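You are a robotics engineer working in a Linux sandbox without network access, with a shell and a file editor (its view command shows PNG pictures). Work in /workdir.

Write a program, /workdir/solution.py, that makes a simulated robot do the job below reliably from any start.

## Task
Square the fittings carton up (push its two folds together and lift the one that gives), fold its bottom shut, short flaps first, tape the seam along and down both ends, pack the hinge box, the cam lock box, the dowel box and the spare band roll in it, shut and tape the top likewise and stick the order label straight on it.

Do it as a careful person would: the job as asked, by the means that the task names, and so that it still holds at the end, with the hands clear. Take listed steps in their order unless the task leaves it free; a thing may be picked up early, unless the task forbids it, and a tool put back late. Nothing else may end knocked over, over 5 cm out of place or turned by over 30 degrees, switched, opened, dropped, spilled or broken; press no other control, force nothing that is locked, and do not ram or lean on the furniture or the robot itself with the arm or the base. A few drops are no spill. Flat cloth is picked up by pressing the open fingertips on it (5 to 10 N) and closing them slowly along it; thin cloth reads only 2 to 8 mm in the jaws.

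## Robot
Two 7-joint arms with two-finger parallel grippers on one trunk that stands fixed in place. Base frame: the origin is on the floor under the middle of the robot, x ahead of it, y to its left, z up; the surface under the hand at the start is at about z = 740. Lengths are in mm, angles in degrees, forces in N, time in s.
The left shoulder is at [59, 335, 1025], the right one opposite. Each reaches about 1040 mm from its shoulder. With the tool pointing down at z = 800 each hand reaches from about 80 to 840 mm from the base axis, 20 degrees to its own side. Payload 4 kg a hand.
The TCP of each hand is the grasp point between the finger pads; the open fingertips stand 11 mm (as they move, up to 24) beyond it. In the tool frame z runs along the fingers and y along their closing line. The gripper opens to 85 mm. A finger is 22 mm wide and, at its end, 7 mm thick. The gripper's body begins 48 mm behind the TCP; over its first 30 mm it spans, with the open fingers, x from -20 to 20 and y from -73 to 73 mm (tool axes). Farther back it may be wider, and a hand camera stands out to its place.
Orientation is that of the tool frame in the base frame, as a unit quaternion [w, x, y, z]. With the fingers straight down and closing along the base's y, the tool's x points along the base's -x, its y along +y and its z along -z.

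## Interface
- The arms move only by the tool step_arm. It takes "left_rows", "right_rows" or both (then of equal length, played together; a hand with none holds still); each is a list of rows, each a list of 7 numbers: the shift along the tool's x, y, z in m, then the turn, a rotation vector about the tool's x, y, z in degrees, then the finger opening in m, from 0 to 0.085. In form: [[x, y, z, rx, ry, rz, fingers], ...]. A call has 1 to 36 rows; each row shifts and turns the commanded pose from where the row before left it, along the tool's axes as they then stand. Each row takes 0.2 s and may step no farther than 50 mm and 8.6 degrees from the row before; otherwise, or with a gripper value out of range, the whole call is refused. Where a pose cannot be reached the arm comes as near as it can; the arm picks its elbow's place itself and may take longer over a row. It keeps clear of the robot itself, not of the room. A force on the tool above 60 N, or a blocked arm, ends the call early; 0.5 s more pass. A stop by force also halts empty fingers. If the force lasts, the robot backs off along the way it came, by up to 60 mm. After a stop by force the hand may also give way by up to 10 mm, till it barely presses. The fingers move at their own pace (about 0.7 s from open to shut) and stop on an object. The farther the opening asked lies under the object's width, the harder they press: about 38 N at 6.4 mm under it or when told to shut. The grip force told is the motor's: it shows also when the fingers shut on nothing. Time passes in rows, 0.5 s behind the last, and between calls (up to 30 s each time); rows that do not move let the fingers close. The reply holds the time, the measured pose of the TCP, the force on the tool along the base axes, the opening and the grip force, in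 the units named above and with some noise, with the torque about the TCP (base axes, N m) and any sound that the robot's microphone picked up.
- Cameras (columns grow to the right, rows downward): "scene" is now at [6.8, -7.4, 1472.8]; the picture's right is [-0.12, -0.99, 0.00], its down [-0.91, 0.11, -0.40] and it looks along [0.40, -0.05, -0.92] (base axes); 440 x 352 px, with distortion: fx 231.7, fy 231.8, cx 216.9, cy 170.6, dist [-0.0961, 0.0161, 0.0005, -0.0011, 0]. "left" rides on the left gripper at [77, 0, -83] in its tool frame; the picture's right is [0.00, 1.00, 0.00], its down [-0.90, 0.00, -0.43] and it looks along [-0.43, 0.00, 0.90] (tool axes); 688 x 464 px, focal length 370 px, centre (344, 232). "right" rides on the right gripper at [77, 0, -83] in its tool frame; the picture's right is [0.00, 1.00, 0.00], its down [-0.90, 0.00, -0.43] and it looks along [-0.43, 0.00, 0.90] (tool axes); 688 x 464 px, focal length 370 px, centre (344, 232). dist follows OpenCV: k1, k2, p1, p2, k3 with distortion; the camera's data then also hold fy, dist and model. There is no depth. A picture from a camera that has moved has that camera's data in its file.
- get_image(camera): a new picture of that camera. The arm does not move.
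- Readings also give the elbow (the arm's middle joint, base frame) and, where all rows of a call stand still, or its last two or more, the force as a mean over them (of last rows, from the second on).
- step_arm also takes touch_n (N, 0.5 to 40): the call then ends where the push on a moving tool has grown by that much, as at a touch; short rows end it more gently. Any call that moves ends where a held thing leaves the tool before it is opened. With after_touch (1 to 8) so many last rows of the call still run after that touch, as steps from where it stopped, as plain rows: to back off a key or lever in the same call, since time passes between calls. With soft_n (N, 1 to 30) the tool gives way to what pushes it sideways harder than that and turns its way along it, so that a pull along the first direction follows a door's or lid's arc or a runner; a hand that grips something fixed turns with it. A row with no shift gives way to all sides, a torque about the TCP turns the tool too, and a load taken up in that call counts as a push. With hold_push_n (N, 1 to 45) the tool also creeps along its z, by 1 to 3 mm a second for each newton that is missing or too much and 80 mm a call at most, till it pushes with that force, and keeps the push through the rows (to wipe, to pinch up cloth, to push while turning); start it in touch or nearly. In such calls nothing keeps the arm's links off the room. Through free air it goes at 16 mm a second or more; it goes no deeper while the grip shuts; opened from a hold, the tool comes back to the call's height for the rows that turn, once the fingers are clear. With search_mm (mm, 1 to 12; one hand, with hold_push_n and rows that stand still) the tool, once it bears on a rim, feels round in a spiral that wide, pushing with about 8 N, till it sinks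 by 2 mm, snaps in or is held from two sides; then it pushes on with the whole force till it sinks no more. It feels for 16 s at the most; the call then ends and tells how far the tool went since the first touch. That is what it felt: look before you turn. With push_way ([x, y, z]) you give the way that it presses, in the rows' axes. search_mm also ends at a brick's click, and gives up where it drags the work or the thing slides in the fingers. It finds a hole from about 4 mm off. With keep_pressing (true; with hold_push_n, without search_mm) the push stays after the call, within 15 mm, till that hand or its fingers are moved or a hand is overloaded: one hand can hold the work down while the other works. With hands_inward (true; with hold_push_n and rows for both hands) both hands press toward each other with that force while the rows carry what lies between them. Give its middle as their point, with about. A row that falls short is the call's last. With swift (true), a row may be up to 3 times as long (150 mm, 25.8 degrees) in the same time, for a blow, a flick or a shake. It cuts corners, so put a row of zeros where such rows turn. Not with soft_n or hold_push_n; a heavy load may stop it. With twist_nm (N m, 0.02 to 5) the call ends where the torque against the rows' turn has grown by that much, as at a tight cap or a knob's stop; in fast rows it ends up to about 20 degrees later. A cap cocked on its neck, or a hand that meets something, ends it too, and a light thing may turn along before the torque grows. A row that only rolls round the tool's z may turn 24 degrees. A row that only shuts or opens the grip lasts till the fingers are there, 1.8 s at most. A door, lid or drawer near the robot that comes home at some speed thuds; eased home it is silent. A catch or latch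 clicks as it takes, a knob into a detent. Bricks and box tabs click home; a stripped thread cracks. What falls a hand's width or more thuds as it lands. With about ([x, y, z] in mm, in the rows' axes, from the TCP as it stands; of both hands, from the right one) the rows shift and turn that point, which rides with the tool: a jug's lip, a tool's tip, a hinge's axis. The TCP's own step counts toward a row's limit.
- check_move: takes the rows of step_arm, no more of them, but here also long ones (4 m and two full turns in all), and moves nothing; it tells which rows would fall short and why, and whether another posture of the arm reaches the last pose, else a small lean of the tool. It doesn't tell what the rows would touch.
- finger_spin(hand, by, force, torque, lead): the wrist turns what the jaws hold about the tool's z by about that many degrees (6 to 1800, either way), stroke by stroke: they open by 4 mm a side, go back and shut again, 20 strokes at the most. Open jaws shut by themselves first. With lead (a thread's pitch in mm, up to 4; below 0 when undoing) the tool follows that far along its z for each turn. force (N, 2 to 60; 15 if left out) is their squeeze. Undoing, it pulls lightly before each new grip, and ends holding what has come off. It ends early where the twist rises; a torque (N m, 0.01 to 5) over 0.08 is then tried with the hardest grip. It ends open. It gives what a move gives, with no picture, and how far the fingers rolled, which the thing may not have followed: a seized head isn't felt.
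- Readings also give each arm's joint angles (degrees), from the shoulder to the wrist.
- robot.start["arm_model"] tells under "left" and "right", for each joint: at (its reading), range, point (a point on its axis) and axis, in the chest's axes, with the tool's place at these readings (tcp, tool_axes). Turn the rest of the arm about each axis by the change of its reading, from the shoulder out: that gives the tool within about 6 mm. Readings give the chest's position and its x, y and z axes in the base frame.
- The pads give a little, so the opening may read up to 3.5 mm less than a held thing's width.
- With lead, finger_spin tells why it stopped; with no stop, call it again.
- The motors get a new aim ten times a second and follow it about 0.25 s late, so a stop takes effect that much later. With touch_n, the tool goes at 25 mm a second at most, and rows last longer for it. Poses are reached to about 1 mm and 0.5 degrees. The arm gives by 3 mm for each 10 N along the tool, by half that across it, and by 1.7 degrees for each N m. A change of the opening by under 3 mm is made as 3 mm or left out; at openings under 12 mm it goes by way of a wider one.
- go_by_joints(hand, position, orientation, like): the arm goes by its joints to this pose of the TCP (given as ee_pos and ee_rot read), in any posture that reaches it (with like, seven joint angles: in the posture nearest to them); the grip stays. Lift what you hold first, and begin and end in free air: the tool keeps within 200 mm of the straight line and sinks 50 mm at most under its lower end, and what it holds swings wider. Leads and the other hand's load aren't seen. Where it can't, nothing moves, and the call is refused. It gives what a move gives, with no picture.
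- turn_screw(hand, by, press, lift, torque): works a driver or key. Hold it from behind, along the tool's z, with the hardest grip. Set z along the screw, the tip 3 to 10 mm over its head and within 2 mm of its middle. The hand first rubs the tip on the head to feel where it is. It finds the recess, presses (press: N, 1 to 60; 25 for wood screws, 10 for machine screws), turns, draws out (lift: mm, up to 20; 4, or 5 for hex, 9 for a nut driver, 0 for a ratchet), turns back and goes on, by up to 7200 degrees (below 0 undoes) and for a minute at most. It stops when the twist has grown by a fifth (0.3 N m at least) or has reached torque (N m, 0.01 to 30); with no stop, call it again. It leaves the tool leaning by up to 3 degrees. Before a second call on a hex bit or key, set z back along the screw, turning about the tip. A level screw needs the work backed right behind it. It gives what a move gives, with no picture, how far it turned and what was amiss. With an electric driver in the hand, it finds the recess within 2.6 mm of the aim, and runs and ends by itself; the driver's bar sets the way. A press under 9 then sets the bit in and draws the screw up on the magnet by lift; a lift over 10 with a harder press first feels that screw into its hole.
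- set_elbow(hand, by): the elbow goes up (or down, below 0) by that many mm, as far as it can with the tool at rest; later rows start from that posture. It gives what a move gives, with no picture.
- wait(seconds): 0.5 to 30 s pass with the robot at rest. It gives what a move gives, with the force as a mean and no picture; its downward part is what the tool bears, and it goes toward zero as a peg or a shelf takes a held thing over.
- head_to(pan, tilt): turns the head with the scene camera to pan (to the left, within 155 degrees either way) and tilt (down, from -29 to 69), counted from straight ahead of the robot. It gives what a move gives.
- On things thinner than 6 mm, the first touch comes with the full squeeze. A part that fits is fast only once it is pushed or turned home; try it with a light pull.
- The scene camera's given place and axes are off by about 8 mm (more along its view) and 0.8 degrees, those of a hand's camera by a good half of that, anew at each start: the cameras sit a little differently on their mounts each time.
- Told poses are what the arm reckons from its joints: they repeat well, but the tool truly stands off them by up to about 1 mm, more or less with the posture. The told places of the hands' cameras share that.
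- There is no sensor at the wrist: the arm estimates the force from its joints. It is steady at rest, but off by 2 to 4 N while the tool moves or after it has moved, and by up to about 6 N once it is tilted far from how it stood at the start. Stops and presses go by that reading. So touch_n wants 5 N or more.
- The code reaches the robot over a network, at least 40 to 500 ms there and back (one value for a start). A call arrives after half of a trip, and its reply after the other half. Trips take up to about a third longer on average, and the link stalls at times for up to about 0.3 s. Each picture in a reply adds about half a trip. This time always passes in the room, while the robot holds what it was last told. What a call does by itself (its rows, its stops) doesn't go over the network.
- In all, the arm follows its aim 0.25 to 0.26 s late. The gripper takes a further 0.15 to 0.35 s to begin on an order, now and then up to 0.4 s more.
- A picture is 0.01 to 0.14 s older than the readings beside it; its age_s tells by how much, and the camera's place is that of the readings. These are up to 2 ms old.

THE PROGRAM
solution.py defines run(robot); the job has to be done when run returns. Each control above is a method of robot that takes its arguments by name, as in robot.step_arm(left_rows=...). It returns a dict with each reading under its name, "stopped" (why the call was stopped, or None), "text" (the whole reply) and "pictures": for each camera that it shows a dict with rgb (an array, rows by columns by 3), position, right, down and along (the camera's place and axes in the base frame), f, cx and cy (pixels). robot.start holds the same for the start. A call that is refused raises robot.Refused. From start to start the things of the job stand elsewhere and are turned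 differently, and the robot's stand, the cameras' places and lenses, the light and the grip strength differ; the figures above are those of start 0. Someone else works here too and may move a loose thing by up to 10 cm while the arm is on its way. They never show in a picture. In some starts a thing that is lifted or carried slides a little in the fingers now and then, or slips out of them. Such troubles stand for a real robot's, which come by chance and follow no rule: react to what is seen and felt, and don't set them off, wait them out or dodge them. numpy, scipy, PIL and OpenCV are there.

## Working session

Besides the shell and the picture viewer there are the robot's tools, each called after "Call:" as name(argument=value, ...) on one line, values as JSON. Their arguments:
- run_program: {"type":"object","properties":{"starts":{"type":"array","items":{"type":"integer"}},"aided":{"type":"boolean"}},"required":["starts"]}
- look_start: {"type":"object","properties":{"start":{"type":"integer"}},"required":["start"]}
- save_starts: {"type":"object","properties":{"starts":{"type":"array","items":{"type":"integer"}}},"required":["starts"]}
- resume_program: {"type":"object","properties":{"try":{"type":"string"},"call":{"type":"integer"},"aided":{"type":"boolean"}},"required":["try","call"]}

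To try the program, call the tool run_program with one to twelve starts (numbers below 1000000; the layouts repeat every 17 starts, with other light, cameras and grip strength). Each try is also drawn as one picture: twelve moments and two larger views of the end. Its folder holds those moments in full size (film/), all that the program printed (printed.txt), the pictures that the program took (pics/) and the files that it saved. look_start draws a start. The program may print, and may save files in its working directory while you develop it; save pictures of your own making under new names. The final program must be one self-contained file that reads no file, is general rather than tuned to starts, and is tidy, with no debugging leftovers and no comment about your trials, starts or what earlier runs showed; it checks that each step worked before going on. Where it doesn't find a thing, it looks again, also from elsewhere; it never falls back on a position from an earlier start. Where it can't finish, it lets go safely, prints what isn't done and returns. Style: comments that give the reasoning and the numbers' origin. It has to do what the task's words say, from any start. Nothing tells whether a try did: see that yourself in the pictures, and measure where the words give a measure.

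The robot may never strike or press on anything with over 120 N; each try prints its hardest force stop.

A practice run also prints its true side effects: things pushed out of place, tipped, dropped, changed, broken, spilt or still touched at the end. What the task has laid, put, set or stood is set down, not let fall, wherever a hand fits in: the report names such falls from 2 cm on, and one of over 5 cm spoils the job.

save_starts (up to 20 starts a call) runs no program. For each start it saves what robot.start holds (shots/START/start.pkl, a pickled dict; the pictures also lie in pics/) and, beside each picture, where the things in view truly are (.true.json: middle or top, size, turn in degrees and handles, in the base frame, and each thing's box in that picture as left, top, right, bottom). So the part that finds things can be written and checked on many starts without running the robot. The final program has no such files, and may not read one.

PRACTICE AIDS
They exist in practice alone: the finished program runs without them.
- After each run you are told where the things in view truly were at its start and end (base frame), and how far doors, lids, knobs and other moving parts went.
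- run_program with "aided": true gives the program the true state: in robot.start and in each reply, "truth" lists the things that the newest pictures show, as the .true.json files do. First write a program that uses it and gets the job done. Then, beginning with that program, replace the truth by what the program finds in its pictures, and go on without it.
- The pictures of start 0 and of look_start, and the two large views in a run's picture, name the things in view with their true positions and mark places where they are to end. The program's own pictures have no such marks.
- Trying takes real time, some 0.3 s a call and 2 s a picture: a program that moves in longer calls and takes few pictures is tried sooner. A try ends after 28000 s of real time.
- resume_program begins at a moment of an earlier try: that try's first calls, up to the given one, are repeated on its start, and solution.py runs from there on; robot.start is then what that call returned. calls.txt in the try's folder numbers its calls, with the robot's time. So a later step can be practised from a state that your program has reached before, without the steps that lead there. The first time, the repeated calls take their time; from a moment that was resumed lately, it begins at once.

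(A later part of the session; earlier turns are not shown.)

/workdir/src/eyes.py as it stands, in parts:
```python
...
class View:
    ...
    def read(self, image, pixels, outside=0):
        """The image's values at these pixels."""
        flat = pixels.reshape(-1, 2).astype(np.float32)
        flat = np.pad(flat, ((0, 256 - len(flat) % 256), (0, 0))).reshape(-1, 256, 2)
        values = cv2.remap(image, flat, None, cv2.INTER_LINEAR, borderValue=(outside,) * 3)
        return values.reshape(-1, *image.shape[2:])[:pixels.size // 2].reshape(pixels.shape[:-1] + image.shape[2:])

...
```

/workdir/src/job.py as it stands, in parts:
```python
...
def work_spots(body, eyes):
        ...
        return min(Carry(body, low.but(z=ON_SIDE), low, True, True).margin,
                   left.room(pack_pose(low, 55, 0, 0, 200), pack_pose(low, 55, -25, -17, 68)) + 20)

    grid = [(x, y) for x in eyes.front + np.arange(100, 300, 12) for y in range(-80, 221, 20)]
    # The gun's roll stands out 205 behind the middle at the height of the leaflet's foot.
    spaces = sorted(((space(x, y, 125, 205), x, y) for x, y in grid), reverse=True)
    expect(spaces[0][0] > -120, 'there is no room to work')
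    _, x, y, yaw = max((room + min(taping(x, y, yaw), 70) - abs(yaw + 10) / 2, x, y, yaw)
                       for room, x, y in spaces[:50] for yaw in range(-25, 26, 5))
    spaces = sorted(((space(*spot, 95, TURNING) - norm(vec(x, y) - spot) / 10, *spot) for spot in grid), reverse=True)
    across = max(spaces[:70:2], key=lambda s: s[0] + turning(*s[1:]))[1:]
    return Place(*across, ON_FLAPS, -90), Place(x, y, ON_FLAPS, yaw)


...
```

```bash
cd /workdir && cat src/eyes.py
```

```text
# ---------------------------------------------------------------- seeing

def block(u, w, z):
    """The corners of a box, from its three spans."""
    return np.array([(a, b, c) for a in u for b in w for c in z], float)


def drum(u, w, radius, z):
    return np.array([(u + radius * cos(a), w + radius * sin(a), c) for c in z for a in range(0, 360, 15)])


# With the table balanced to grey, a colour is told by a = (R - G) / sum and b = (G - B) / sum, which shade
# leaves alone. Each has a test on a, b and the brightness over the table's, and a mix of R, G and B that falls
# off at its edge.
COLOURS = {
    'brown': (lambda a, b, v: (a > .03) & (b > .045) & (a < 1.7 * b), (1, 0, -1)),
    'orange': (lambda a, b, v: (a + b > .22) & (a > .1), (1, 0, -1)),
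    'blue': (lambda a, b, v: (a + b < -.13) & (b < -.05), (-1, 0, 1)),
    'green': (lambda a, b, v: (a < -.06) & (b > .01), (-1, 1, 0)),
    'yellow': (lambda a, b, v: (b > .12) & (a < .5 * b) & (a > -.02), (0, 1, -1)),
    'white': (lambda a, b, v: (v > 1.16) & (a + b < .04), (1, 0, 0)),
}


class Model:
    """A thing's looks in one stance: convex solids of one colour about a middle at some height. They may hang on
    further values with a likely spread; a fit starts from these, or from others. It looks the same again after turning by period."""

    def __init__(self, colour, solids, height=TABLE, period=180, values=(), spread=(), others=()):
        self.colour, self.height, self.period = colour, height, period
        self.values, self.spread, self.starts = vec(*values), vec(*spread), [values, *others]
        self.solids = solids if callable(solids) else lambda: solids

    def at(self, place, values=None):
        return [place.put(s) for s in self.solids(*(self.values if values is None else values))]


class View:
    """A picture and its camera; error is how that camera is shifted (mm) and turned (degrees) on its mount."""

    def __init__(self, name, picture, error):
        self.name, self.error = name, error
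        self.rgb = np.asarray(picture['rgb'], np.float32)
        self.position = vec(*picture['position'])
        self.axes = np.array([picture[k] for k in ('right', 'down', 'along')], float)
        self.focal = vec(picture['f'], picture.get('fy', picture['f']))
        self.centre, self.lens = vec(picture['cx'], picture['cy']), picture.get('dist')
        self.hidden = np.zeros(self.rgb.shape[:2], np.uint8)
        self.masks = {}

    def local(self, points):
        return ((points - self.position) @ self.axes.T - self.error[:3]) @ matrix(np.radians(self.error[3:]))

    def project(self, points):
        local = self.local(points)
        p = np.clip(local[..., :2] / np.maximum(local[..., 2:], 5), -20, 20)
        if self.lens is not None:
            k1, k2, p1, p2, k3 = self.lens
            r = np.minimum((p * p).sum(-1, keepdims=True), 2.5)
            p = p * (1 + r * (k1 + r * (k2 + r * k3)) + 2 * p @ [[p2], [p1]]) + r * (p2, p1)
        return self.centre + self.focal * p

    def read(self, image, pixels, outside=0):
        """The image's values at these pixels."""
        flat = pixels.reshape(-1, 2).astype(np.float32)
        flat = np.pad(flat, ((0, 256 - len(flat) % 256), (0, 0))).reshape(-1, 256, 2)
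        values = cv2.remap(image, flat, None, cv2.INTER_LINEAR, borderValue=(outside,) * 3)
        return values.reshape(-1, *image.shape[2:])[:pixels.size // 2].reshape(pixels.shape[:-1] + image.shape[2:])

    def draw(self, solids, grow=0):
        mask = np.zeros_like(self.hidden)
        for solid in solids:
            if self.local(solid)[:, 2].min() > 5:
                cv2.fillConvexPoly(mask, cv2.convexHull(np.int32(self.project(solid) * 8)), 1, shift=3)
        return cv2.dilate(mask, np.ones((2 * grow + 1,) * 2, np.uint8))

    def mask(self, colour):
        if colour not in self.masks:
            r, g, b = np.moveaxis(cv2.GaussianBlur(self.rgb, (0, 0), .7), 2, 0)
            total = r + g + b + .05
            self.masks[colour] = np.float32(COLOURS[colour][0]((r - g) / total, (g - b) / total, total / 3))
        return self.masks[colour]

    def edges(self, solids, colour, reach, hidden):
        """Looks for the solids' outline, up to reach mm off where they would show.

        Returns for each find its two corners and share between them, the pixel and the normal;
        and how many places were looked at."""
        ends, shares, normals, first = [], [], [], 0
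        for solid in solids:
            pixels = self.project(solid)
            hull = cv2.convexHull(np.float32(pixels), returnPoints=False)[:, 0]
            for i, j in zip(hull, np.roll(hull, -1)):
                side = pixels[j] - pixels[i]
                n = min(int(norm(side) / 5 + .6), 150)
                ends += [(first + i, first + j)] * n
                shares += [(k + .5) / n for k in range(n)]
                normals += [vec(side[1], -side[0]) / max(norm(side), 1)] * n
            first += len(solid)
        ends, shares, normals = np.reshape(ends, (-1, 2)).astype(int), vec(*shares)[:, None], np.reshape(normals, (-1, 2))
        corners = np.vstack(solids)
        points = corners[ends[:, 0]] * (1 - shares) + corners[ends[:, 1]] * shares
        pixels = self.project(points)
        depth = np.maximum(self.local(points)[:, 2], 40)
        span = np.maximum(reach * self.focal[0] / depth, 1.5)[:, None]
        # Slits of under 9 mm, as between the flaps, are no outline.
        own, beyond = self.draw(solids), pixels + 9 * self.focal[0] / depth[:, None] * normals
        keep = (self.read(own, pixels + 2 * normals) | self.read(own, beyond) | self.read(hidden, pixels, 1)) == 0
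        ends, shares, normals, pixels, span = (a[keep] for a in (ends, shares, normals, pixels, span))
        steps = np.arange(-1 * math.ceil(span.max(initial=2)) - 3, span.max(initial=2) + 3.1, .5)
        lines = pixels[:, None] + steps[:, None] * normals[:, None]
        level = self.read(self.rgb @ np.float32(COLOURS[colour][1]), lines)
        inside, covered = self.read(self.mask(colour), lines), self.read(hidden, lines, 1)
        # Four samples are two pixels: about the cameras' blur.
        fall = sum(np.roll(level, k, 1) - np.roll(level, -k, 1) for k in (1, 2, 3, 4)) / 4
        likely = np.maximum(np.roll(inside, 3, 1), np.roll(inside, 6, 1)) > .4
        likely &= (np.roll(covered, -4, 1) == 0) & (abs(steps) <= span) & (fall > .06)
        likely &= (fall >= np.roll(fall, 1, 1)) & (fall >= np.roll(fall, -1, 1))
        best = np.argmax(likely * fall * (1 - .4 * abs(steps) / span), 1)
        rows = np.flatnonzero(likely[np.arange(len(best)), best])
        before, peak, after = (fall[rows, best[rows] + k] for k in (-1, 0, 1))
        off = steps[best[rows]] + .25 * (after - before) / (2 * peak - before - after + 1e-6)
        return (ends[rows], shares[rows], pixels[rows] + off[:, None] * normals[rows], normals[rows]), len(best)


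def search(model, views, hidden, spots):
    """The few places among spots that have the model's colour within its outline and not around it."""
    solids = model.solids(*model.values)
    chance = np.random.default_rng(0)
    inner = np.array([chance.dirichlet([.3] * 4) @ s[chance.choice(len(s), 4, False)] for s in (solids * 48)[:48]])
    hull = cv2.convexHull(np.float32(np.vstack(solids)[:, :2]))[:, 0]
    rim = np.linspace(hull, np.roll(hull, 1, 0), 9)[:8].swapaxes(0, 1).reshape(-1, 2)
    rim = rim[np.linspace(0, len(rim), 33)[:32].astype(int)]
    outer = np.c_[rim + 18 * (rim - hull.mean(0)) / np.linalg.norm(rim - hull.mean(0), axis=1, keepdims=True),
                  np.full(32, inner[:, 2].mean())]
    points, weights = np.vstack([inner, outer]), np.r_[np.ones(48), -np.ones(32)]
    kernel = np.ones((7, 7), np.uint8)
    maps = [(cv2.morphologyEx(v.mask(model.colour), cv2.MORPH_CLOSE, kernel) * 2 - 1) * (1 - h) for v, h in zip(views, hidden)]
    spots = np.c_[spots, np.full(len(spots), model.height)]
    spots = spots[sum(v.read(cv2.dilate(m, kernel, iterations=3), v.project(spots)) > 0 for v, m in zip(views, maps)) > 0]
    found = []
    for yaw in -np.arange(0, model.period, 10 if len(spots) else 360):
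        placed = spots[:, None] + points @ turned(Z, yaw).T
        scores = sum(v.read(m, v.project(placed)) @ weights for v, m in zip(views, maps))
        found += [(scores[k], Place(*spots[k], yaw)) for k in np.argsort(-scores)[:6]]
    places = []
    for _, place in sorted(found, key=lambda f: -f[0]):
        if all(norm(place.middle - p.middle) > 25 or abs(wrap(place.yaw - p.yaw, model.period)) > 25 for p in places):
            places.append(place)
    return places[:4]


def fit(model, place, views, hidden, errors=(), reaches=(14, 8, 4, 3), loose=(100, 100, 40)):
    """Draws the model onto its edges in the views; errors are those of cameras, to be found along with it.

    Returns the place, the model's values, and which share of the outline was found, of how many looks."""
    fits = []
    for first in model.starts:
        if not fits or fits[0][2] < SURE + .1:
            fits.append(fit_from(first, model, place, views, hidden, errors, reaches, loose))
    return max(fits, key=lambda found: found[2])


def fit_from(first, model, place, views, hidden, errors, reaches, loose):
    n = 3 + len(model.values)
    x = np.concatenate([place.middle[:2], [place.yaw], model.values, *errors])
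    # The cameras are told to be some 5 mm and 0.5 degrees off.
    prior = np.concatenate([x[:n], np.zeros(6 * len(errors))])
    x[3:n] = first
    spread = np.concatenate([loose, model.spread, *[[5, 5, 5, .5, .5, .5]] * len(errors)])

    def solids(x):
        for k, error in enumerate(errors):
            error[:] = x[n + 6 * k:][:6]
        return model.at(Place(x[0], x[1], place.middle[2], x[2]), x[3:n])

    def misses(x, finds):
        corners = np.vstack(solids(x))
        return np.concatenate([((v.project(corners[ends[:, 0]] * (1 - share) + corners[ends[:, 1]] * share) - pixel)
                                * normal).sum(1) for v, ((ends, share, pixel, normal), _) in zip(views, finds)])

    for reach in reaches:
        finds = [v.edges(solids(x), model.colour, reach, h) for v, h in zip(views, hidden)]
        for scale in (reach / 3, reach / 5):
            weight = 1 / np.sqrt(1 + (misses(x, finds) / scale) ** 2) / 2
            x = least_squares(lambda x: np.r_[misses(x, finds) * weight, (x - prior) / spread], x,
                              x_scale=spread, method='lm', max_nfev=3 * len(x) + 3).x
    looks = sum(count for _, count in finds)
    share = (abs(misses(x, finds)) < 1.5).sum() / max(looks, 1)
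    return Place(x[0], x[1], place.middle[2], x[2]), x[3:n], share, looks


def hand_parts(opening):
    """The hand as boxes in the tool's axes, a little oversize: body, camera, wrist, fingers and knuckles."""
    half = opening / 2
    parts = [block((-54, 40), (-60, 60), (-135, -50)), block((40, 97), (-47, 47), (-167, -84)),
             block((-44, 44), (-44, 44), (-350, -135))]
    for s in (-1, 1):
        parts += [block((-13, 13), (s * half, s * (half + 11)), (-28, tip_length(opening) + 1)),
                  block((-15, 15), (s * (half + 2), s * (42 + .75 * half)), (-52, -26))]
    return np.array(parts)


def hand_gap(pose, points):
    """How far the hand at this pose stays off the points."""
    parts, local = hand_parts(pose[2]), ((points - pose[0]) @ pose[1])[:, None]
    out = np.maximum(parts.min(1) - local, local - parts.max(1))
    return float((np.linalg.norm(np.maximum(out, 0), axis=2) + np.minimum(out.max(2), 0)).min(initial=100))


def robot_solids(body):
    """Rough shapes of both arms, for what they hide."""
    solids = []
    for h in HANDS:
        p, R = body.pose(h)
        solids += [p + part @ R.T for part in hand_parts(body.opening(h))]
        joints = [*body.arm[h].forward(body.joints(h))[2][[1, 3, 5]], p - 130 * R[:, 2]]
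        ball = block((-42, 42), (-42, 42), (-42, 42))
        solids += [a + f * (b - a) + ball for a, b in zip(joints, joints[1:]) for f in np.linspace(0, 1, 9)]
    return solids


# ---------------------------------------------------------------- the things

# Measured on the carton: 220 x 150 x 96 inside, of 3 mm board, with flaps of 75.
HALF_LENGTH, HALF_WIDTH, HALF_HEIGHT = 113.0, 78.0, 49.5      # outside, shut
SHORT_HINGE, LONG_HINGE = 44.5, 48.0      # from the middle of the walls
FLAP = 75.0
FOLD = 186.5        # from the middle of the flat carton
ON_SIDE, ON_FLAPS, ON_BOTTOM = TABLE + 78.5, TABLE + 124, TABLE + 49.5    # height of the walls' middle
FLOOR = TABLE + 6.5     # inside, on the short bottom flaps

CARTON, GUN, LABEL = 'carton', 'tape gun', 'order label'
GOODS = {'hinge box': ('blue', (110, 55, 35)), 'cam lock box': ('green', (80, 50, 30)),
         'dowel box': ('yellow', (70, 45, 32)), 'spare band roll': ('brown', (55, 55, 22))}


def sheet(u, w, z):
    """A rectangle whose two ends along u lie at the two heights."""
    return np.array([(a, b, c) for a, c in zip(u, z) for b in w], float)


def good_models(colour, size):
    """As it lies, and tipped onto its side."""
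    length, width, height = size
    if length == width:
        on_rim = drum(0, length / 2, length / 2, (-height / 2, height / 2))[:, [0, 2, 1]]
        return [Model(colour, [drum(0, 0, length / 2, (0, height))], period=10), Model(colour, [on_rim])]
    return [Model(colour, [block((-length / 2, length / 2), (-w / 2, w / 2), (0, h))])
            for w, h in ((width, height), (height, width))]


def carton_model(height, short=0, long=0, other_end_open=True):
    """The squared carton. Its values are how far the corners are off square, and the angles of the short and
    long flaps on top; on its side, that is the end toward the robot."""
    def solids(shear, *angles):
        parts = [block((-HALF_LENGTH, HALF_LENGTH), (-HALF_WIDTH, HALF_WIDTH), (-LONG_HINGE, LONG_HINGE))]
        for end, four in ((1, angles), (-1, [0] * 4 * other_end_open)):
            for out, aside, angle in zip((X, -X, Y, -Y), (Y, Y, X, X), four):
                half, across, hinge = (HALF_LENGTH, HALF_WIDTH, SHORT_HINGE) if out[0] else (HALF_WIDTH, HALF_LENGTH, LONG_HINGE)
                root, way = half * out + end * hinge * Z, end * cos(angle) * Z - sin(angle) * out
                parts.append(np.array([root + r * way + s * (across - 5) * aside for r in (0, FLAP + 1) for s in (-1, 1)]))
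        axes = np.array([X, sin(shear) * X + cos(shear) * Y, Z])
        if height == ON_SIDE:
            axes = axes @ np.array([X, Z, -Y])
        return [part @ axes for part in parts]

    spread = [1 if a == 90 else 8 if a else 3 for a in (short, short, long, long)]
    period = 360 if height == ON_SIDE and not other_end_open else 180
    angles = short, short, long, long
    # Only tape keeps it square; lying on its side it may sag.
    sagging = [(shear, *angles) for shear in (-12, 12) if height == ON_SIDE and other_end_open]
    return Model('brown', solids, height, period, (0, *angles), (7 if sagging else 3 if other_end_open else .5, *spread), sagging)


# The upper layer of the flat carton: the back wall, and the left wall that rises to it.
FLAT = Model('brown', [sheet((-35, FOLD), (-48, 48), (12.5, 12.5)), sheet((-32, FOLD - 4), (-124.5, 124.5), (12.5, 12.5)),
                       sheet((-FOLD, -35), (-44, 44), (7, 12)), sheet((4 - FOLD, -38), (-122, 122), (7, 12))])
# The flaps are open, then the short ones creased, then the long ones, then all taped; creases spring back by 40 %.
FLAP_ANGLES = ((0, 0), (78, 0), (75, 53), (90, 90))
# The carton's forms in the order of the job.
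FORMS = [FLAT, carton_model(ON_SIDE), *[carton_model(ON_FLAPS, *angles) for angles in FLAP_ANGLES],
         carton_model(ON_SIDE, other_end_open=False), *[carton_model(ON_BOTTOM, *angles, False) for angles in FLAP_ANGLES]]

# The gun lies on its side plate, with u toward its nose and its origin where it is gripped: roll and handle.
GUN_MODEL = Model('orange', [drum(74.5, 27, 54, (7, 55)), block((-114.5, 15), (-10.5, 10.5), (16, 43))], period=360)
GUN_GRIP = 37       # height of the TCP on the handle, with the fingertips 3 mm under it
# The label juts out toward -u from its liner, which helps to find it.
LABEL_MODEL = Model('white', [sheet((-45, 45), (-30, 30), (0, 0))], TABLE + 75)
LINER_MODEL = Model('white', [sheet((-45, 45), (-30, 30), (0, 0)), sheet((4, 95), (-50, 50), (0, 0))], TABLE + 75, 360)
# Parts of other colours that are in the way all the same: the gun's nose and the dispenser's body.
EXTRAS = {GUN: [block((104, 193), (-45, 5), (3, 55))], LABEL: [block((6, 98), (-53, 53), (-75, 0))]}

SCENE = 'scene'
USED_DEPTH = 540    # of the table; what lies farther back is out of reach
SEEN, SURE = .5, .72    # shares of a thing's outline


def eye_pose(eye, target, side):
    """The pose that has the hand's camera at eye, looking at target from that side of the hand."""
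    along = unit(target - eye)
    up = unit(side - along * (side @ along))
    R = frame(.9 * along + .43 * up, .9 * up - .43 * along)
    return eye - R @ vec(77, 0, -83), R, 85


class Eyes:
    """Knows where and in which stance the things were last seen."""

    def __init__(self, body):
        self.body = body
        self.error = {camera: np.zeros(6) for camera in (SCENE, *HANDS)}
        # Until the table is seen: the part of it that lies under the hands.
        self.front, self.right, self.left, self.leaflet = 430, -400, 400, [(720, -400), (720, 400)]
        self.tint, self.level = {}, 0
        self.stances = {CARTON: [FLAT], GUN: [GUN_MODEL], LABEL: [LINER_MODEL], **{n: good_models(*GOODS[n]) for n in GOODS}}
        self.model = {name: models[0] for name, models in self.stances.items()}
        self.place, self.values, self.confirmed = {}, {}, {}

    def note(self, name, place, model=None, values=None):
        self.model[name] = model or self.model[name]
        if name == CARTON:
            self.stances[name] = [self.model[name]]
        self.place[name], self.values[name] = place.but(z=self.model[name].height), values

    def solids(self, name):
        place = self.place[name]
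        return self.model[name].at(place, self.values[name]) + [place.put(s) for s in EXTRAS.get(name, [])]

    def points(self, *names):
        """Points on the edges and faces of those of these things that stand on the table."""
        lines = [np.linspace(s[i], s[j], 2 + int(norm(s[i] - s[j]) / 12))
                 for name in names if name in self.place for s in self.solids(name)
                 for i in range(len(s)) for j in (range(i) if len(s) <= 8 else [i - 1])]
        return np.vstack([vec(0, 0, -1e4), *lines])

    def others(self, *names):
        return self.points(*[name for name in self.place if name not in names])

    def to_leaflet(self, points):
        x, y = points[..., 0], points[..., 1]
        (x0, y0), (x1, y1) = self.leaflet
        beside = np.maximum(0, np.maximum(y0 - y, y - y1))
        ahead = np.interp(y, (y0, y1), (x0, x1)) - x
        return np.where(beside > 0, np.hypot(beside, np.maximum(ahead, 0)), ahead)

    def room(self, points):
        """How far these points lie from the table's edges and in front of the leaflet, whichever is less."""
        x, y = points[..., 0], points[..., 1]
        return np.min([x - self.front, self.front + USED_DEPTH - x, y - self.right, self.left - y, self.to_leaflet(points)], 0)

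    def leaflet_solid(self):
        """It leans back from its foot."""
        return np.array([(x + back, y, TABLE + up) for x, y in self.leaflet for back, up in ((0, 0), (95, 265), (130, 0))])

    def spots(self, step, margin=0):
        """A grid over the table."""
        grid = np.mgrid[self.front:self.front + USED_DEPTH:step, self.right:self.left:step].reshape(2, -1).T
        return grid[self.room(grid) > margin]

    def view(self, camera, picture=None):
        """A picture in which the table is a grey of 1 and the robot is masked."""
        view = View(camera, picture or self.body.call('get_image', camera=camera)['pictures'][camera], self.error[camera])
        view.hidden = view.draw(robot_solids(self.body), 3 if camera == SCENE else 10)
        spots = self.spots(15, 20)
        pixels = view.project(np.c_[spots, np.full(len(spots), TABLE)])
        colours = view.read(view.rgb, pixels)[view.read(view.hidden, pixels, 1) == 0] + 1
        tints = colours / colours.mean(1, keepdims=True)
        known = self.tint.get(camera)
        # The light is warm, so the bare table is at most a tenth redder than it is blue.
        grey = abs(tints - (vec(1.06, 1, .94) if known is None else known)).max(1) < (.11 if known is None else .05)
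        grey &= colours.mean(1) > 50
        if grey.sum() > 30:
            self.tint.setdefault(camera, np.median(tints[grey], 0))
        level = np.median(colours[grey].mean(1)) if grey.sum() > 30 else 130
        view.rgb = view.rgb / np.float32(level * self.tint.get(camera, 1))
        return view

    def find_table(self, view):
        """The table's edges and the foot of the leaflet, where its grey ends in a picture from the head."""
        xs, ys = np.arange(150, 1200, 4), np.arange(-900, 900, 4)
        pixels = view.project(np.stack([*np.meshgrid(xs, ys, indexing='ij'), np.full((len(xs), len(ys)), TABLE)], -1))
        rgb, shown = view.read(view.rgb, pixels), view.read(view.hidden, pixels, 1) == 0

        def largest(mask):
            mask = cv2.morphologyEx(np.uint8(mask & shown), cv2.MORPH_OPEN, np.ones((3, 3), np.uint8))
            count, labels, sizes, _ = cv2.connectedComponentsWithStats(mask, connectivity=4)
            expect(count > 1 and sizes[1:, 4].max() > 1500, 'the table is not in sight')
            return labels == 1 + np.argmax(sizes[1:, 4])

        grey = (np.ptp(rgb, axis=2) < .1) & (abs(rgb.mean(2) - 1.05) < .25)
        card = (view.read(view.mask('brown'), pixels) > .5) & (rgb.mean(2) > .65)
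        table = grey & largest(cv2.dilate(np.uint8(card), np.ones((5, 5), np.uint8)) | grey)
        rows, columns = np.flatnonzero(table.sum(1) > 100), np.flatnonzero(table.sum(0) > 25)
        self.front, self.right, self.left = xs[rows[0]], ys[columns[0]], ys[columns[-1]]
        middle = abs(ys - (self.left + self.right) / 2) < 330
        white = largest((rgb.mean(2) > 1.3) & middle & (xs > self.front + 250)[:, None])
        # The leaflet's foot is the near side of what is white; it is 420 wide.
        first = np.argmax(white, 0)
        foot = np.flatnonzero(white.any(0) & (first < np.percentile(first[white.any(0)], 30) + 25))
        slope = np.median((first[foot[20:]] - first[foot[:-20]]) / (foot[20:] - foot[:-20]))
        x, y = np.median(xs[first[foot]] - slope * ys[foot]), np.median(ys[foot])
        self.leaflet = [(x + slope * end, end) for end in (y - 215, y + 215)]
        self.body.arm[RIGHT].wall = self.right - 145    # the room's wall runs that far from the table

    def covers(self, name, view):
        """What hides the thing in this view, or could be taken for it."""
        solids = [self.leaflet_solid()] if name != CARTON else []
        for other, place in self.place.items():
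            alike = {self.model[name].colour, self.model[other].colour} <= {'brown', 'orange'}
            nearer = other == CARTON and name in self.place and (
                norm((place.middle - view.position)[:2]) < norm((self.place[name].middle - view.position)[:2]))
            if other != name and (alike or nearer):
                solids += self.solids(other)
        return view.hidden | view.draw(solids, 1 if view.name == SCENE else 3)

    def match(self, name, model, views, hidden, place):
        """Fits a model from place on: the share of its outline that shows, its place and its values."""
        reaches = (28, 14, 8, 4, 3) if name == CARTON else (14, 8, 4, 3)
        place, values, share, looks = fit(model, place.but(z=model.height), views, hidden, reaches=reaches)
        if model is LINER_MODEL:
            place, _, share, looks = fit(LABEL_MODEL, place, views, hidden, reaches=(4, 3))
        if (abs(values - model.values) > 3 * model.spread + 2).any():
            share /= 2
        return share * min(1, looks / (12 if [v.name for v in views] == [SCENE] else 30)), place, model, values

    def see(self, name, views):
        """Notes where the thing is, if the views show it: where it was or, failing that, anywhere in any stance."""
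        hidden, last = [self.covers(name, v) for v in views], self.place.get(name)
        fits = [self.match(name, self.model[name], views, hidden, last)] if last else []
        if not fits or fits[0][0] < SURE or name == CARTON and len(self.stances[name]) > 1:
            spots = self.spots(12 if name == CARTON else 7)
            for model in self.stances[name]:
                places = search(model, views, hidden, spots) + ([last] if last and model is not self.model[name] else [])
                fits += [self.match(name, model, views, hidden, place) for place in places]
        share, place, model, values = max(fits, default=(0, None, None, None),
                                          key=lambda f: f[0] + .1 * bool(last and f[1].near(last, 15, 10)))
        if share > SEEN:
            if last and model.period == 180 and abs(wrap(place.yaw - last.yaw)) > 90:
                place, values = place.facing(last.yaw), None
            self.note(name, place, model, values)
            self.confirmed[name] = model
        return share > SEEN

    def look(self, name, *cameras):
        return self.see(name, [self.view(camera) for camera in cameras])

    def unmoved(self, name, *cameras):
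        """Whether the thing shows where it was noted; the note stays as it is."""
        noted = self.place[name], self.model[name], self.values[name]
        there = self.look(name, *cameras) and self.place[name].near(noted[0], 8, 5 + 180 * (noted[1].period < 180))
        self.note(name, *noted)
        return there

    def slide(self, hand, colour, solids, spread, camera):
        """How a thing has slid between the pads, where solids tell in the tool's axes how it should lie:
        along x and z, and turned about y. None if it does not show."""
        p, R = self.body.pose(hand)

        def slid(dx, dz, turn):
            return [p + (s @ turned(Y, turn).T + (dx, 0, dz)) @ R.T for s in solids]

        view, model = self.view(camera), Model(colour, slid, 0, 360, (0, 0, 0), spread, [(0, 0, 12), (0, 0, -12)])
        _, values, share, looks = fit(model, Place(0, 0, 0, 0), [view], [view.hidden], (), (14, 8, 4, 3, 2), (1e-3,) * 3)
        return values if share > SEEN and looks > 20 else None

    def calibrate(self, views):
        """Finds how the cameras sit on their mounts: that must make the flat carton fit all views at once."""
        hidden = [v.hidden for v in views]
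        place, _, share, _ = fit(FLAT, self.place[CARTON], views, hidden, list(self.error.values()), (35, 25, 14, 8, 4, 3, 3))
        if share > SURE:
            self.note(CARTON, place)
        else:
            for error in self.error.values():
                error[:] = 0
        return share > SURE
```

```bash
cd /workdir && cat fake.py; cat src/dbg.py; cat mk.sh ev.sh res.sh fv.sh; cat tables.json | head -c 1500; ls runs | tail -20; nproc
```

```text
import os,sys,json,pickle,time; os.environ['OMP_NUM_THREADS']='1'; os.environ['OPENBLAS_NUM_THREADS']='1'
SRC=[(f,open('/workdir/src/%s.py'%f).read()) for f in ('core','eyes','skills','job')]
for f,t in SRC: exec(compile(t,f,'exec'))
TAB=json.load(open('/workdir/tables.json'))
_expect=expect
def expect(good,what):
    if not good and any(k in what for k in ('room','sight')): print('   EXPECT',what)
def world(s):
    th={}
    for c in ['scene','right','left']:
        for t in json.load(open(f'/workdir/shots/{s}/pics/000_{c}.true.json'))['things']: th[t['name']]=t
    if s in (4,9): th['red tape gun']={'centre':{4:[711,-133,769],9:[663,-151,769]}[s],'yaw':{4:-5,9:-9}[s]}
    P=lambda n:Place(*th[n]['centre'],th[n]['yaw'])
    c=P('fittings carton'); g=P('red tape gun'); l=P('order label')
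    return {CARTON:Place(*c.at(75),c.yaw),GUN:Place(*g.at(-39,-18.4),g.yaw),LABEL:l.but(yaw=l.yaw+90),**{n:P(n) for n in GOODS}}
def spheres(p,R,g,P,held):
    t=tip_length(g); s=[(x,y*(g/2+3.5),t-4,4) for x in(-7,7) for y in(-1,1)]
    s+=[(x,y*(32+g*.55),-22,7) for x in(-8,8) for y in(-1,1)]+[(x,y*(48+g*.18),-70,10) for x in(-10,10) for y in(-1,1)]
    s+=[(0,0,-115,38),(0,0,-150,42),(0,0,-200,44),(0,0,-255,44),(0,0,-308,48),(80,0,-98,17),(-41,0,-100,14),(68,25,-150,20),(68,-25,-150,20)]
    if held==GUN: s+=[(80+30*cos(a),-27+30*sin(a),6,24) for a in range(0,360,60)]+[(183,32,8,13),(165,5,8,10),(-100,0,8,12),(-50,0,8,12)]
    s=np.array(s); c=p+s[:,:3]@R.T
    fa=np.array([P[5]+(P[3]-P[5])*f for f in(.25,.5,.75,1)])
    return np.vstack([c,fa]),np.r_[s[:,3],[48]*4]
class Fake:
    class Refused(Exception): pass
    def __init__(s,n):
        s.start=pickle.load(open(f'/workdir/shots/{n}/start.pkl','rb'))
        s.A={h:Arm(s.start['arm_model'][h],vec(*s.start['chest position'])) for h in HANDS}
        s.q={h:vec(*s.start[h+'_joint angles']) for h in HANDS}; s.g={h:85 for h in HANDS}
        s.c={h:s.A[h].forward(s.q[h])[:2] for h in HANDS}; s.bad={}; s.first={}; s.t=0; s.nj=0; s.n=0
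        s.start.update(s.rep())
    def where(s):
        fr=sys._getframe(2); chain=[]
        while fr and fr.f_code.co_name!='run': chain.append((fr.f_code.co_name,fr.f_lineno)); fr=fr.f_back
        return chain
    def note(s,k,v,chain):
        c=[x for x in chain if x[0] not in('call','move','shift','grip','fly','feel','step_arm','approach','views_from')][0]
        k=s.first.setdefault((s.job.stage(),c[0],k[:7]),'%d.%s:%d %s'%(s.job.stage(),c[0][:9],c[1],k))
        if abs(v)>abs(s.bad.get(k,0)): s.bad[k]=int(v)
    def rep(s):
        o={'stopped':None,'text':'heard: rip rip rip rip snap'}; s.n+=1
        for h in HANDS:
            p,R=s.c[h]; x,y,z,w=Rotation.from_matrix(R).as_quat()
            o.update({h+'_ee_pos':p,h+'_ee_rot':[w,x,y,z],h+'_joint angles':s.q[h],h+'_opening':s.g[h],h+'_grip_force':20*(s.g[h]<60 and h in s.job.body.carrying) if hasattr(s,'job') else 0})
        return o
    def wait(s,seconds): s.t+=seconds; return s.rep()
    def head_to(s,**k): return s.rep()
    def go_by_joints(s,hand,position,orientation,like): s.q[hand]=vec(*like); s.t+=2; s.nj+=1; return s.rep()
    def step_arm(s,touch_n=None,**kw):
        chain=s.where(); names=[c[0] for c in chain]; e=s.job.eyes; held=s.job.body.carrying
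        flying='fly' in names or 'feel' in names and 'put_good' not in names and 'drag' not in names and 'fold_long_flaps' not in names
        n=len(next(iter(kw.values()))); s.t+=.2*n+.8
        ob={k:e.points(k) for k in e.place if k not in held.values() and (k!=CARTON or flying)}
        ob['leaf']=np.vstack([np.linspace(a,b,25) for a,b in zip(*[np.linspace(vec(x,y,TABLE),vec(x+95,y,TABLE+265),15) for x,y in e.leaflet])])
        if 'take_gun' in names or 'lay_gun' in names: ob.pop(GUN,None)
        for k in range(n):
            for h in HANDS:
                if h+'_rows' not in kw: continue
                r=np.array(kw[h+'_rows'][k]); p,R=s.c[h]
                assert norm(r[:3])<=.05 and norm(r[3:6])<=8.6
                s.c[h]=(p+R@r[:3]*1000,R@matrix(np.radians(r[3:6]))); s.g[h]=r[6]*1000
            if k%2 and k<n-1: continue
            S={}
            for h in HANDS:
                if h+'_rows' in kw:
                    s.q[h],er=s.A[h].follow(s.q[h],s.c[h])
                    if er>8: s.note(h[0]+' miss q'+''.join(str(i+1) for i in np.where(abs(s.q[h]-s.A[h].middle)>s.A[h].limit-s.A[h].middle-1)[0]),er,chain)
                p,R,P,_=s.A[h].forward(s.q[h]); S[h]=c,r=spheres(p,R,s.g[h],P,held.get(h))
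                if h+'_rows' not in kw: continue
                if (c[:,2]-r).min()<TABLE-3 and held.get(h)!=GUN: s.note(h[0]+' table',(c[:,2]-r).min()-TABLE,chain)
                if (c[:,1]-r).min()<e.right-145+10: s.note(h[0]+' wall',(c[:,1]-r).min()-e.right+145,chain)
                for n_,pts in ob.items():
                    if n_ in GOODS and ('take_good' in names) and norm(e.place[n_].middle[:2]-p[:2])<20 or n_==LABEL and 'take_label' in names and h==LEFT: continue
                    D=(cdist(c,pts)-r[:,None]).min(1); d=D.min()
                    if d<(6 if n_==CARTON else 2): s.note(h[0]+' '+n_[:5]+'#%d'%D.argmin(),d-.99 if d<0 else d+1,chain)
            d=(cdist(S[LEFT][0],S[RIGHT][0])-S[LEFT][1][:,None]-S[RIGHT][1]).min()
            if d<8: s.note('hands',d-.99 if d<0 else d+1,chain)
        if os.environ.get('V') and str(s.job.stage()) in os.environ['V'].split(','):
            for h in os.environ.get('H','left').split():
                if h+'_rows' in kw: sys.stdout.write('%s %s %s room %d sw %d\n'%([x for x in chain if x[0] not in('call','move','step_arm')][:3],np.int32(s.c[h][0]),np.int32(s.q[h]),s.A[h].room(s.c[h]),s.A[h].swivel(s.q[h]))); sys.stdout.flush()
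        return s.rep()
def one(n):
    W=world(n); f=Fake(n); t0=time.process_time(); out=[]
    def table(e,v): e.front,e.right,e.left,e.leaflet=TAB[n]; e.body.arm[RIGHT].wall=e.right-145
    def see(e,name,views):
        if name not in e.place: e.note(name,W[name])
        return True
    Eyes.view=lambda e,c:None; Eyes.find_table=table; Eyes.see=see; Eyes.calibrate=lambda e,v:True; Eyes.slide=lambda *a:np.zeros(3)
    g=globals(); g['bare_seam']=lambda b,e:(b.fly(left=b.arm[LEFT].within_reach(eye_pose(e.place[CARTON].facing(0).at(-210,20,270),e.place[CARTON].facing(0).at(-90,0,40),e.place[CARTON].facing(0).w))),(0,0))[1]; g['label_skew']=lambda *a:0; g['print']=lambda *a:out.append(' '.join(a)) if 'packed' not in a[0] else 0
    Body.lag=lambda b,h:np.zeros(3)
    for k in ('drag','set_aside'):
        def w(b,e,x,k=k,fn=g.setdefault('_'+k,g[k])):
            if k=='drag': out.append('D(%d,%d,%d)'%(*(x.middle-e.place[CARTON].middle)[:2],x.yaw-e.place[CARTON].yaw)); fn(b,e,x)
            else: nm=b.carrying[LEFT]; fn(b,e,x); out.append('%s(%d,%d)'%(nm[:3],*e.place[nm].middle[:2]))
        g[k]=w
    f.job=j=Job(f); j.run()
    return '%d a(%d,%d) s(%d,%d|%d) %s t%d j%d n%d cpu%d :: '%(n,*j.across.middle[:2],*j.spot.middle[:2],j.spot.yaw,' '.join(out),f.t,f.nj,f.n,time.process_time()-t0)+'; '.join('%s %d'%kv for kv in f.bad.items())
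# the fake has no contact, so pressing on is left out
SRC_SK=dict(SRC)['skills'].replace('miss = np.clip(wanted','miss = 0 * np.clip(wanted'); exec(compile(SRC_SK,'skills','exec'))
if __name__=='__main__':
    from multiprocessing import Pool
    for r in Pool(2).imap(one,[int(a) for a in sys.argv[1:]] or range(17)): print(r[:int(os.environ.get('W',700))],flush=True)


# ---------------------------------------------------------------- debug layer
import sys, time, traceback, pickle
LOG = open('log.txt', 'w')
def log(*a):
    print(*[np.round(x, 1) if isinstance(x, (np.ndarray, float)) else x for x in a], file=LOG, flush=True)
TRUTH = {}
def ts(b):
    t = b.now.get('truth', [])
    if isinstance(t, dict): t = t['things']
    t = {x['name'].replace('fittings carton ', '').replace('fittings ', ''): x for x in t}
    TRUTH.clear(); TRUTH.update(t); c = t.get('carton')
    if not t: return ''
    o = '%d,%d,%d y%d t%d ' % (*c['centre'], c['yaw'], c['tilt']) if c else ''
    g = lambda n: '%d' % t[n]['now'] if n in t else '.'
    o += 'W ' + ' '.join(g(w + ' wall') for w in ('left', 'right', 'back'))
    for e in ('bottom', 'top'):
        o += ' ' + e[0].upper() + ' ' + ' '.join(g('%s %s flap' % (w, e)) for w in ('left', 'right', 'front', 'back'))
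    return o
_call = Body.call
NCALL = [0]
F = lambda v: '[' + ' '.join('%.0f' % x for x in v) + ']'
def _where(depth=2):
    fr = sys._getframe(depth)
    while fr.f_code.co_name in ('move', 'shift', 'grip', 'fly', 'wait', '<lambda>', 'feel', 'approach', 'views_from', 'view', 'look', '<listcomp>', 'press', 'park'): fr = fr.f_back
    return '%s:%d' % (fr.f_code.co_name, fr.f_lineno)
def _dbg_call(self, name, **kw):
    try:
        r = _call(self, name, **kw)
    except Refusal as e:
        log('REFUSED', _where(), str(e)[:300]); raise
    except Slipped as e:
        NCALL[0] += 1; log(NCALL[0], _where(), 'SLIPPED', self.now['stopped']); raise
    NCALL[0] += 1
    t = ts(self)
    if name != 'get_image':
        hs = [h for h in HANDS if h + '_rows' in kw or kw.get('hand') == h]
        log(NCALL[0], _where(), 'J' * (name == 'go_by_joints'), *['%s%s e%s F%s g%.0f/%.0f' % (h[0], F(self.pose(h)[0]), F(self.lag(h)), F(self.force(h)), self.opening(h), self.now[h + '_grip_force']) for h in hs],
            '|', t, *re.findall('heard:(.*)', r['text']), 'STOP ' + r['stopped'][:130] if r['stopped'] else '', '#', 't%d' % self.now['time_s'], *[F(self.joints(h)) for h in hs])
    return r
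Body.call = _dbg_call
def _true_place(name):
    t = TRUTH.get({GUN: 'red tape gun'}.get(name, name))
    if not t: return None
    p = Place(*t['centre'], t['yaw'])
    if name == GUN: return Place(*p.at(-39, -18.4), p.yaw)
    if name == LABEL: return p.but(yaw=p.yaw + 90)
    if name == CARTON: return Place(*TRUTH['inside']['top'], p.yaw) if 'inside' in TRUTH else None
    return p
def _overlay(tag, views, solids):
    ims = []
    for v in views:
        im = np.ascontiguousarray(np.clip(v.rgb * 140, 0, 255).astype(np.uint8)[..., ::-1])
        im[v.hidden > 0] = im[v.hidden > 0] * .8
        for s in solids:
            if v.local(s)[:, 2].min() > 5:
                cv2.polylines(im, [cv2.convexHull(np.int32(v.project(s) * 8))], True, (0, 255, 0), 1, cv2.LINE_AA, 3)
        ims.append(cv2.resize(im, (im.shape[1] * 464 // im.shape[0], 464)))
    cv2.imwrite('o%03d_%s.jpg' % (NCALL[0], tag), np.hstack(ims), [cv2.IMWRITE_JPEG_QUALITY, 80])
_see, _match, SHARES = Eyes.see, Eyes.match, []
def _dbg_match(self, *a):
    r = _match(self, *a); SHARES.append(r[0]); return r
def _dbg_see(self, name, views):
    SHARES.clear(); t0 = time.process_time(); last = self.place.get(name)
    ok = _see(self, name, views)
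    p, t = self.place.get(name), _true_place(name)
    log('  see', name[:6], ok, '+'.join(v.name[0] for v in views), 'sh', F(100 * vec(*SHARES))[:40], *(['%s y%.1f' % (F(p.middle), p.yaw), 'form %d' % FORMS.index(self.model[name]) if name == CARTON else '', F(self.values[name]) if self.values[name] is not None and len(self.values[name]) else ''] if p else []),
        'moved %s %.0f' % (F((p.middle - last.middle)[:2]), wrap(p.yaw - last.yaw, 180)) if last else '',
        'err %s %.1f' % (F((p.middle - t.middle)[:2]), wrap(p.yaw - t.yaw, 180)) if p and t else '', 'cpu %.1f' % (time.process_time() - t0))
    if name == CARTON or not ok or len(views) < 3:
        _overlay(name[:3] + ('' if ok else '_NO'), views, self.solids(name) if p else [])
    return ok
Eyes.see, Eyes.match = _dbg_see, _dbg_match
_fit = fit
def fit(model, place, views, hidden, *a, **k):
    r = _fit(model, place, views, hidden, *a, **k)
    who = sys._getframe(1).f_code.co_name
    if who in ('<listcomp>', 'slide', 'label_skew', 'calibrate'):
        log('  fit', who, F(r[0].middle), r[0].yaw, r[1], r[2] * 100, r[3]); _overlay('fit', views, model.at(r[0], r[1]))
    return r
def _wrap(name):
    f = globals()[name]
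    def g(*a, **k):
        r = f(*a, **k)
        log('  ->', name, *[(F(x.middle) + ' y%.0f' % x.yaw) if isinstance(x, Place) else x for x in (r if isinstance(r, tuple) else [r])]); return r
    globals()[name] = g
for _n in ('tape_seam', 'bare_seam', 'label_skew', 'work_spots', 'squaring_place', 'gun_slide', 'label_spot'): _wrap(_n)
_print = print
def _stage_print(*a, **k):
    _print(*a, **k)
    if 'file' not in k: _print('!!', *a, file=LOG, flush=True)
print = _stage_print
_gs = gun_slide
def gun_slide(eyes):
    r = _gs(eyes); eyes.body.call('get_image', camera=SCENE) if TRUTH else 0; t = TRUTH.get('red tape gun')
    if t and t.get('handles'):
        p, R = eyes.body.pose(RIGHT); c, h = (vec(*t['centre']) - p) @ R, (vec(*t['handles'][0]) - p) @ R
        log('  true gun: dx %.1f' % (c[0] - 39), 'z at centre %.1f' % (c[2] - 8), 'turn %.1f' % -math.degrees((c[2] - h[2]) / 93))
    return r
def _flat(x):
    if isinstance(x, Place): return ('P', *x.middle.tolist(), float(x.yaw))
    if isinstance(x, np.ndarray): return ('A', x.tolist())
    if isinstance(x, dict): return {k: _flat(v) for k, v in x.items()}
    if isinstance(x, (list, tuple)): return type(x)(_flat(v) for v in x)
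    return x.item() if isinstance(x, np.generic) else x
def _unflat(x):
    if isinstance(x, tuple) and x and x[0] == 'P': return Place(*x[1:])
    if isinstance(x, tuple) and x and x[0] == 'A': return np.array(x[1])
    if isinstance(x, dict): return {k: _unflat(v) for k, v in x.items()}
    if isinstance(x, (list, tuple)): return type(x)(_unflat(v) for v in x)
    return x
def dump(job):
    e, b = job.eyes, job.body
    ids = {n: (FORMS.index(m) if n == CARTON else e.stances[n].index(m)) for n, m in e.model.items()}
    open('state%d.txt' % NCALL[0], 'w').write(repr(_flat(dict(job={k: v for k, v in vars(job).items() if k not in ('body', 'eyes', 'steps')}, ids=ids,
                     eyes={k: v for k, v in vars(e).items() if k not in ('body', 'stances', 'model', 'confirmed')},
                     aim=b.aim, carrying=b.carrying, wall=b.arm[RIGHT].wall, call=NCALL[0]))))
STATE = None
def restore(job):
    s, e, b = _unflat(STATE), job.eyes, job.body
    vars(job).update(s['job']); vars(e).update(s['eyes']); NCALL[0] = s['call']
    for n, k in s['ids'].items(): e.model[n] = FORMS[k] if n == CARTON else e.stances[n][k]
    e.stances[CARTON] = [e.model[CARTON]]; e.confirmed = dict(e.model)
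    b.carrying, b.arm[RIGHT].wall = s['carrying'], s['wall']
    b.aim = {h: (*b.pose(h), s['aim'][h][2]) for h in HANDS}
def run(robot):
    job = Job(robot)
    if STATE: restore(job)
    def logged(name, f):
        def g():
            log('==', job.stage(), name, 'call', NCALL[0]); dump(job); f()
        return g
    job.steps = [(n, logged(n, f)) for n, f in job.steps]
    try:
        job.run()
    except Exception:
        log(traceback.format_exc()); raise
    finally:
        log('table', job.eyes.front, job.eyes.right, job.eyes.left, job.eyes.leaflet, {k: np.round(v, 1).tolist() for k, v in job.eyes.error.items()})
#!/bin/bash
cd /workdir; cat $(for f in "$@"; do echo src/$f.py; done) > solution.py; python3 -m py_compile solution.py
#!/bin/bash
# ev.sh dir pattern [after] [before]
sed 's/ *#.*//; s/the commanded pose.*//; s/the force on the tool changed by as much as was asked/TOUCH/; s/ cpu.*//' /workdir/runs/$1/log.txt | grep -E -A${3:-0} -B${4:-0} "$2" | cut -c1-${W:-190}
#!/bin/bash
# res.sh run call [extra src]: solution.py that resumes from that state
cd /workdir; r=$1; c=$2; shift; shift
echo "STATE = $(cat runs/$r/state$c.txt)" > src/state.py; ./mk.sh core eyes skills job dbg state "$@"
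#!/bin/bash
# fv.sh layout stage hand [head]
V=$2 H=$3 W=1 python3 fake.py $1 | sed "s/[()',]//g; s/  */ /g; s/approach [0-9]* //" | cut -c1-130 | sed -n "${4:-1,12}p"
[[282, -704, 496, [[724, -247], [745, 183]]], [386, -492, 708, [[792, -99], [835, 331]]], [438, -544, 656, [[855, -144], [855, 286]]], [335, -652, 548, [[788, -252], [788, 178]]], [482, -496, 704, [[961, -5], [939, 425]]], [347, -644, 556, [[788, -244], [788, 186]]], [419, -552, 648, [[882, -152], [882, 278]]], [429, -576, 624, [[835, -176], [835, 254]]], [386, -644, 556, [[844, -287], [823, 143]]], [438, -488, 712, [[899, -3], [856, 427]]], [381, -576, 624, [[815, -176], [815, 254]]], [429, -576, 624, [[890, -176], [890, 254]]], [334, -648, 552, [[758, -251], [758, 179]]], [438, -592, 608, [[885, -95], [799, 335]]], [373, -592, 608, [[843, -192], [843, 238]]], [434, -688, 512, [[914, -293], [871, 137]]], [325, -572, 628, [[793, -172], [793, 258]]]]043_start15
043_start4
043_start8
043_start9
044_start10
045_start0
045_start1
045_start10
045_start9
046_start10
047_start0
047_start1
047_start10
047_start14
047_start3
047_start6
047_start8
047_start9
048_start1
049_start1
2
```

```bash
cd /workdir && python3 - <<'E'
import re
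s=open('src/job.py').read()
s=s.replace("for room, x, y in spaces[:50] for yaw in range(-25, 26, 5))","for room, x, y in spaces[:110] for yaw in range(-25, 11, 5))")
open('src/job.py','w').write(s)
E
time python3 fake.py
```

```text
0 a(514,-20) s(514,120|-25) spa(362,356) dow(602,356) cam(462,356) hin(722,356) t1200 j29 n407 cpu14 :: 0.set_aside:581 l cam l#3 -1
1 a(618,180) s(594,160|-20) dow(466,488) cam(466,608) D(0,89,-57) t1104 j19 n363 cpu11 :: 
2 a(622,160) s(586,140|-25) spa(498,436) hin(698,416) t1084 j17 n356 cpu12 :: 5.carry:249 r miss q5 32
3 a(603,40) s(567,140|-25) hin(715,348) D(75,15,15) t1098 j27 n364 cpu12 :: 
4 a(630,140) s(630,140|-15) dow(682,424) t1044 j14 n340 cpu11 :: 
5 a(603,100) s(567,140|-25) cam(707,456) dow(567,456) t1113 j20 n368 cpu12 :: 
6 a(627,140) s(579,140|-25) dow(699,408) cam(599,508) D(-15,45,-5) t1108 j18 n366 cpu12 :: 5.carry:249 r miss q5 9
7 a(637,140) s(601,160|-20) dow(589,544) t1092 j18 n355 cpu13 :: 
8 a(630,100) s(594,160|-20) dow(466,376) hin(726,376) cam(586,396) spa(446,496) D(45,15,-8) t1183 j20 n399 cpu13 :: 
9 a(622,160) s(586,140|-25)  t1034 j20 n335 cpu12 :: 5.carry:249 r miss q5 32
10 a(613,40) s(589,140|-25) cam(661,544) t1093 j21 n360 cpu13 :: 
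11 a(637,100) s(601,160|-20) dow(509,384) t1058 j17 n344 cpu12 :: 
12 a(578,40) s(530,120|-25) hin(714,352) t1109 j26 n365 cpu13 :: 9.tape_seam:477 r miss q5 26
13 a(634,120) s(598,120|-25) hin(618,428) t1051 j17 n343 cpu11 :: 
14 a(641,120) s(605,160|-20) cam(613,528) dow(453,368) D(60,105,-6) t1109 j18 n367 cpu12 :: 10.take_labe:671 l tape #5 1
15 a(594,20) s(594,160|-20) cam(714,372) hin(614,392) dow(514,432) t1137 j20 n379 cpu13 :: 10.park:8 l miss q57 37; 10.let_go:267 l miss q57 42
16 a(617,100) s(569,140|-25) hin(705,368) t1091 j25 n358 cpu12 :: 
real	2m4.195s
user	3m35.641s
sys	0m2.411s
```

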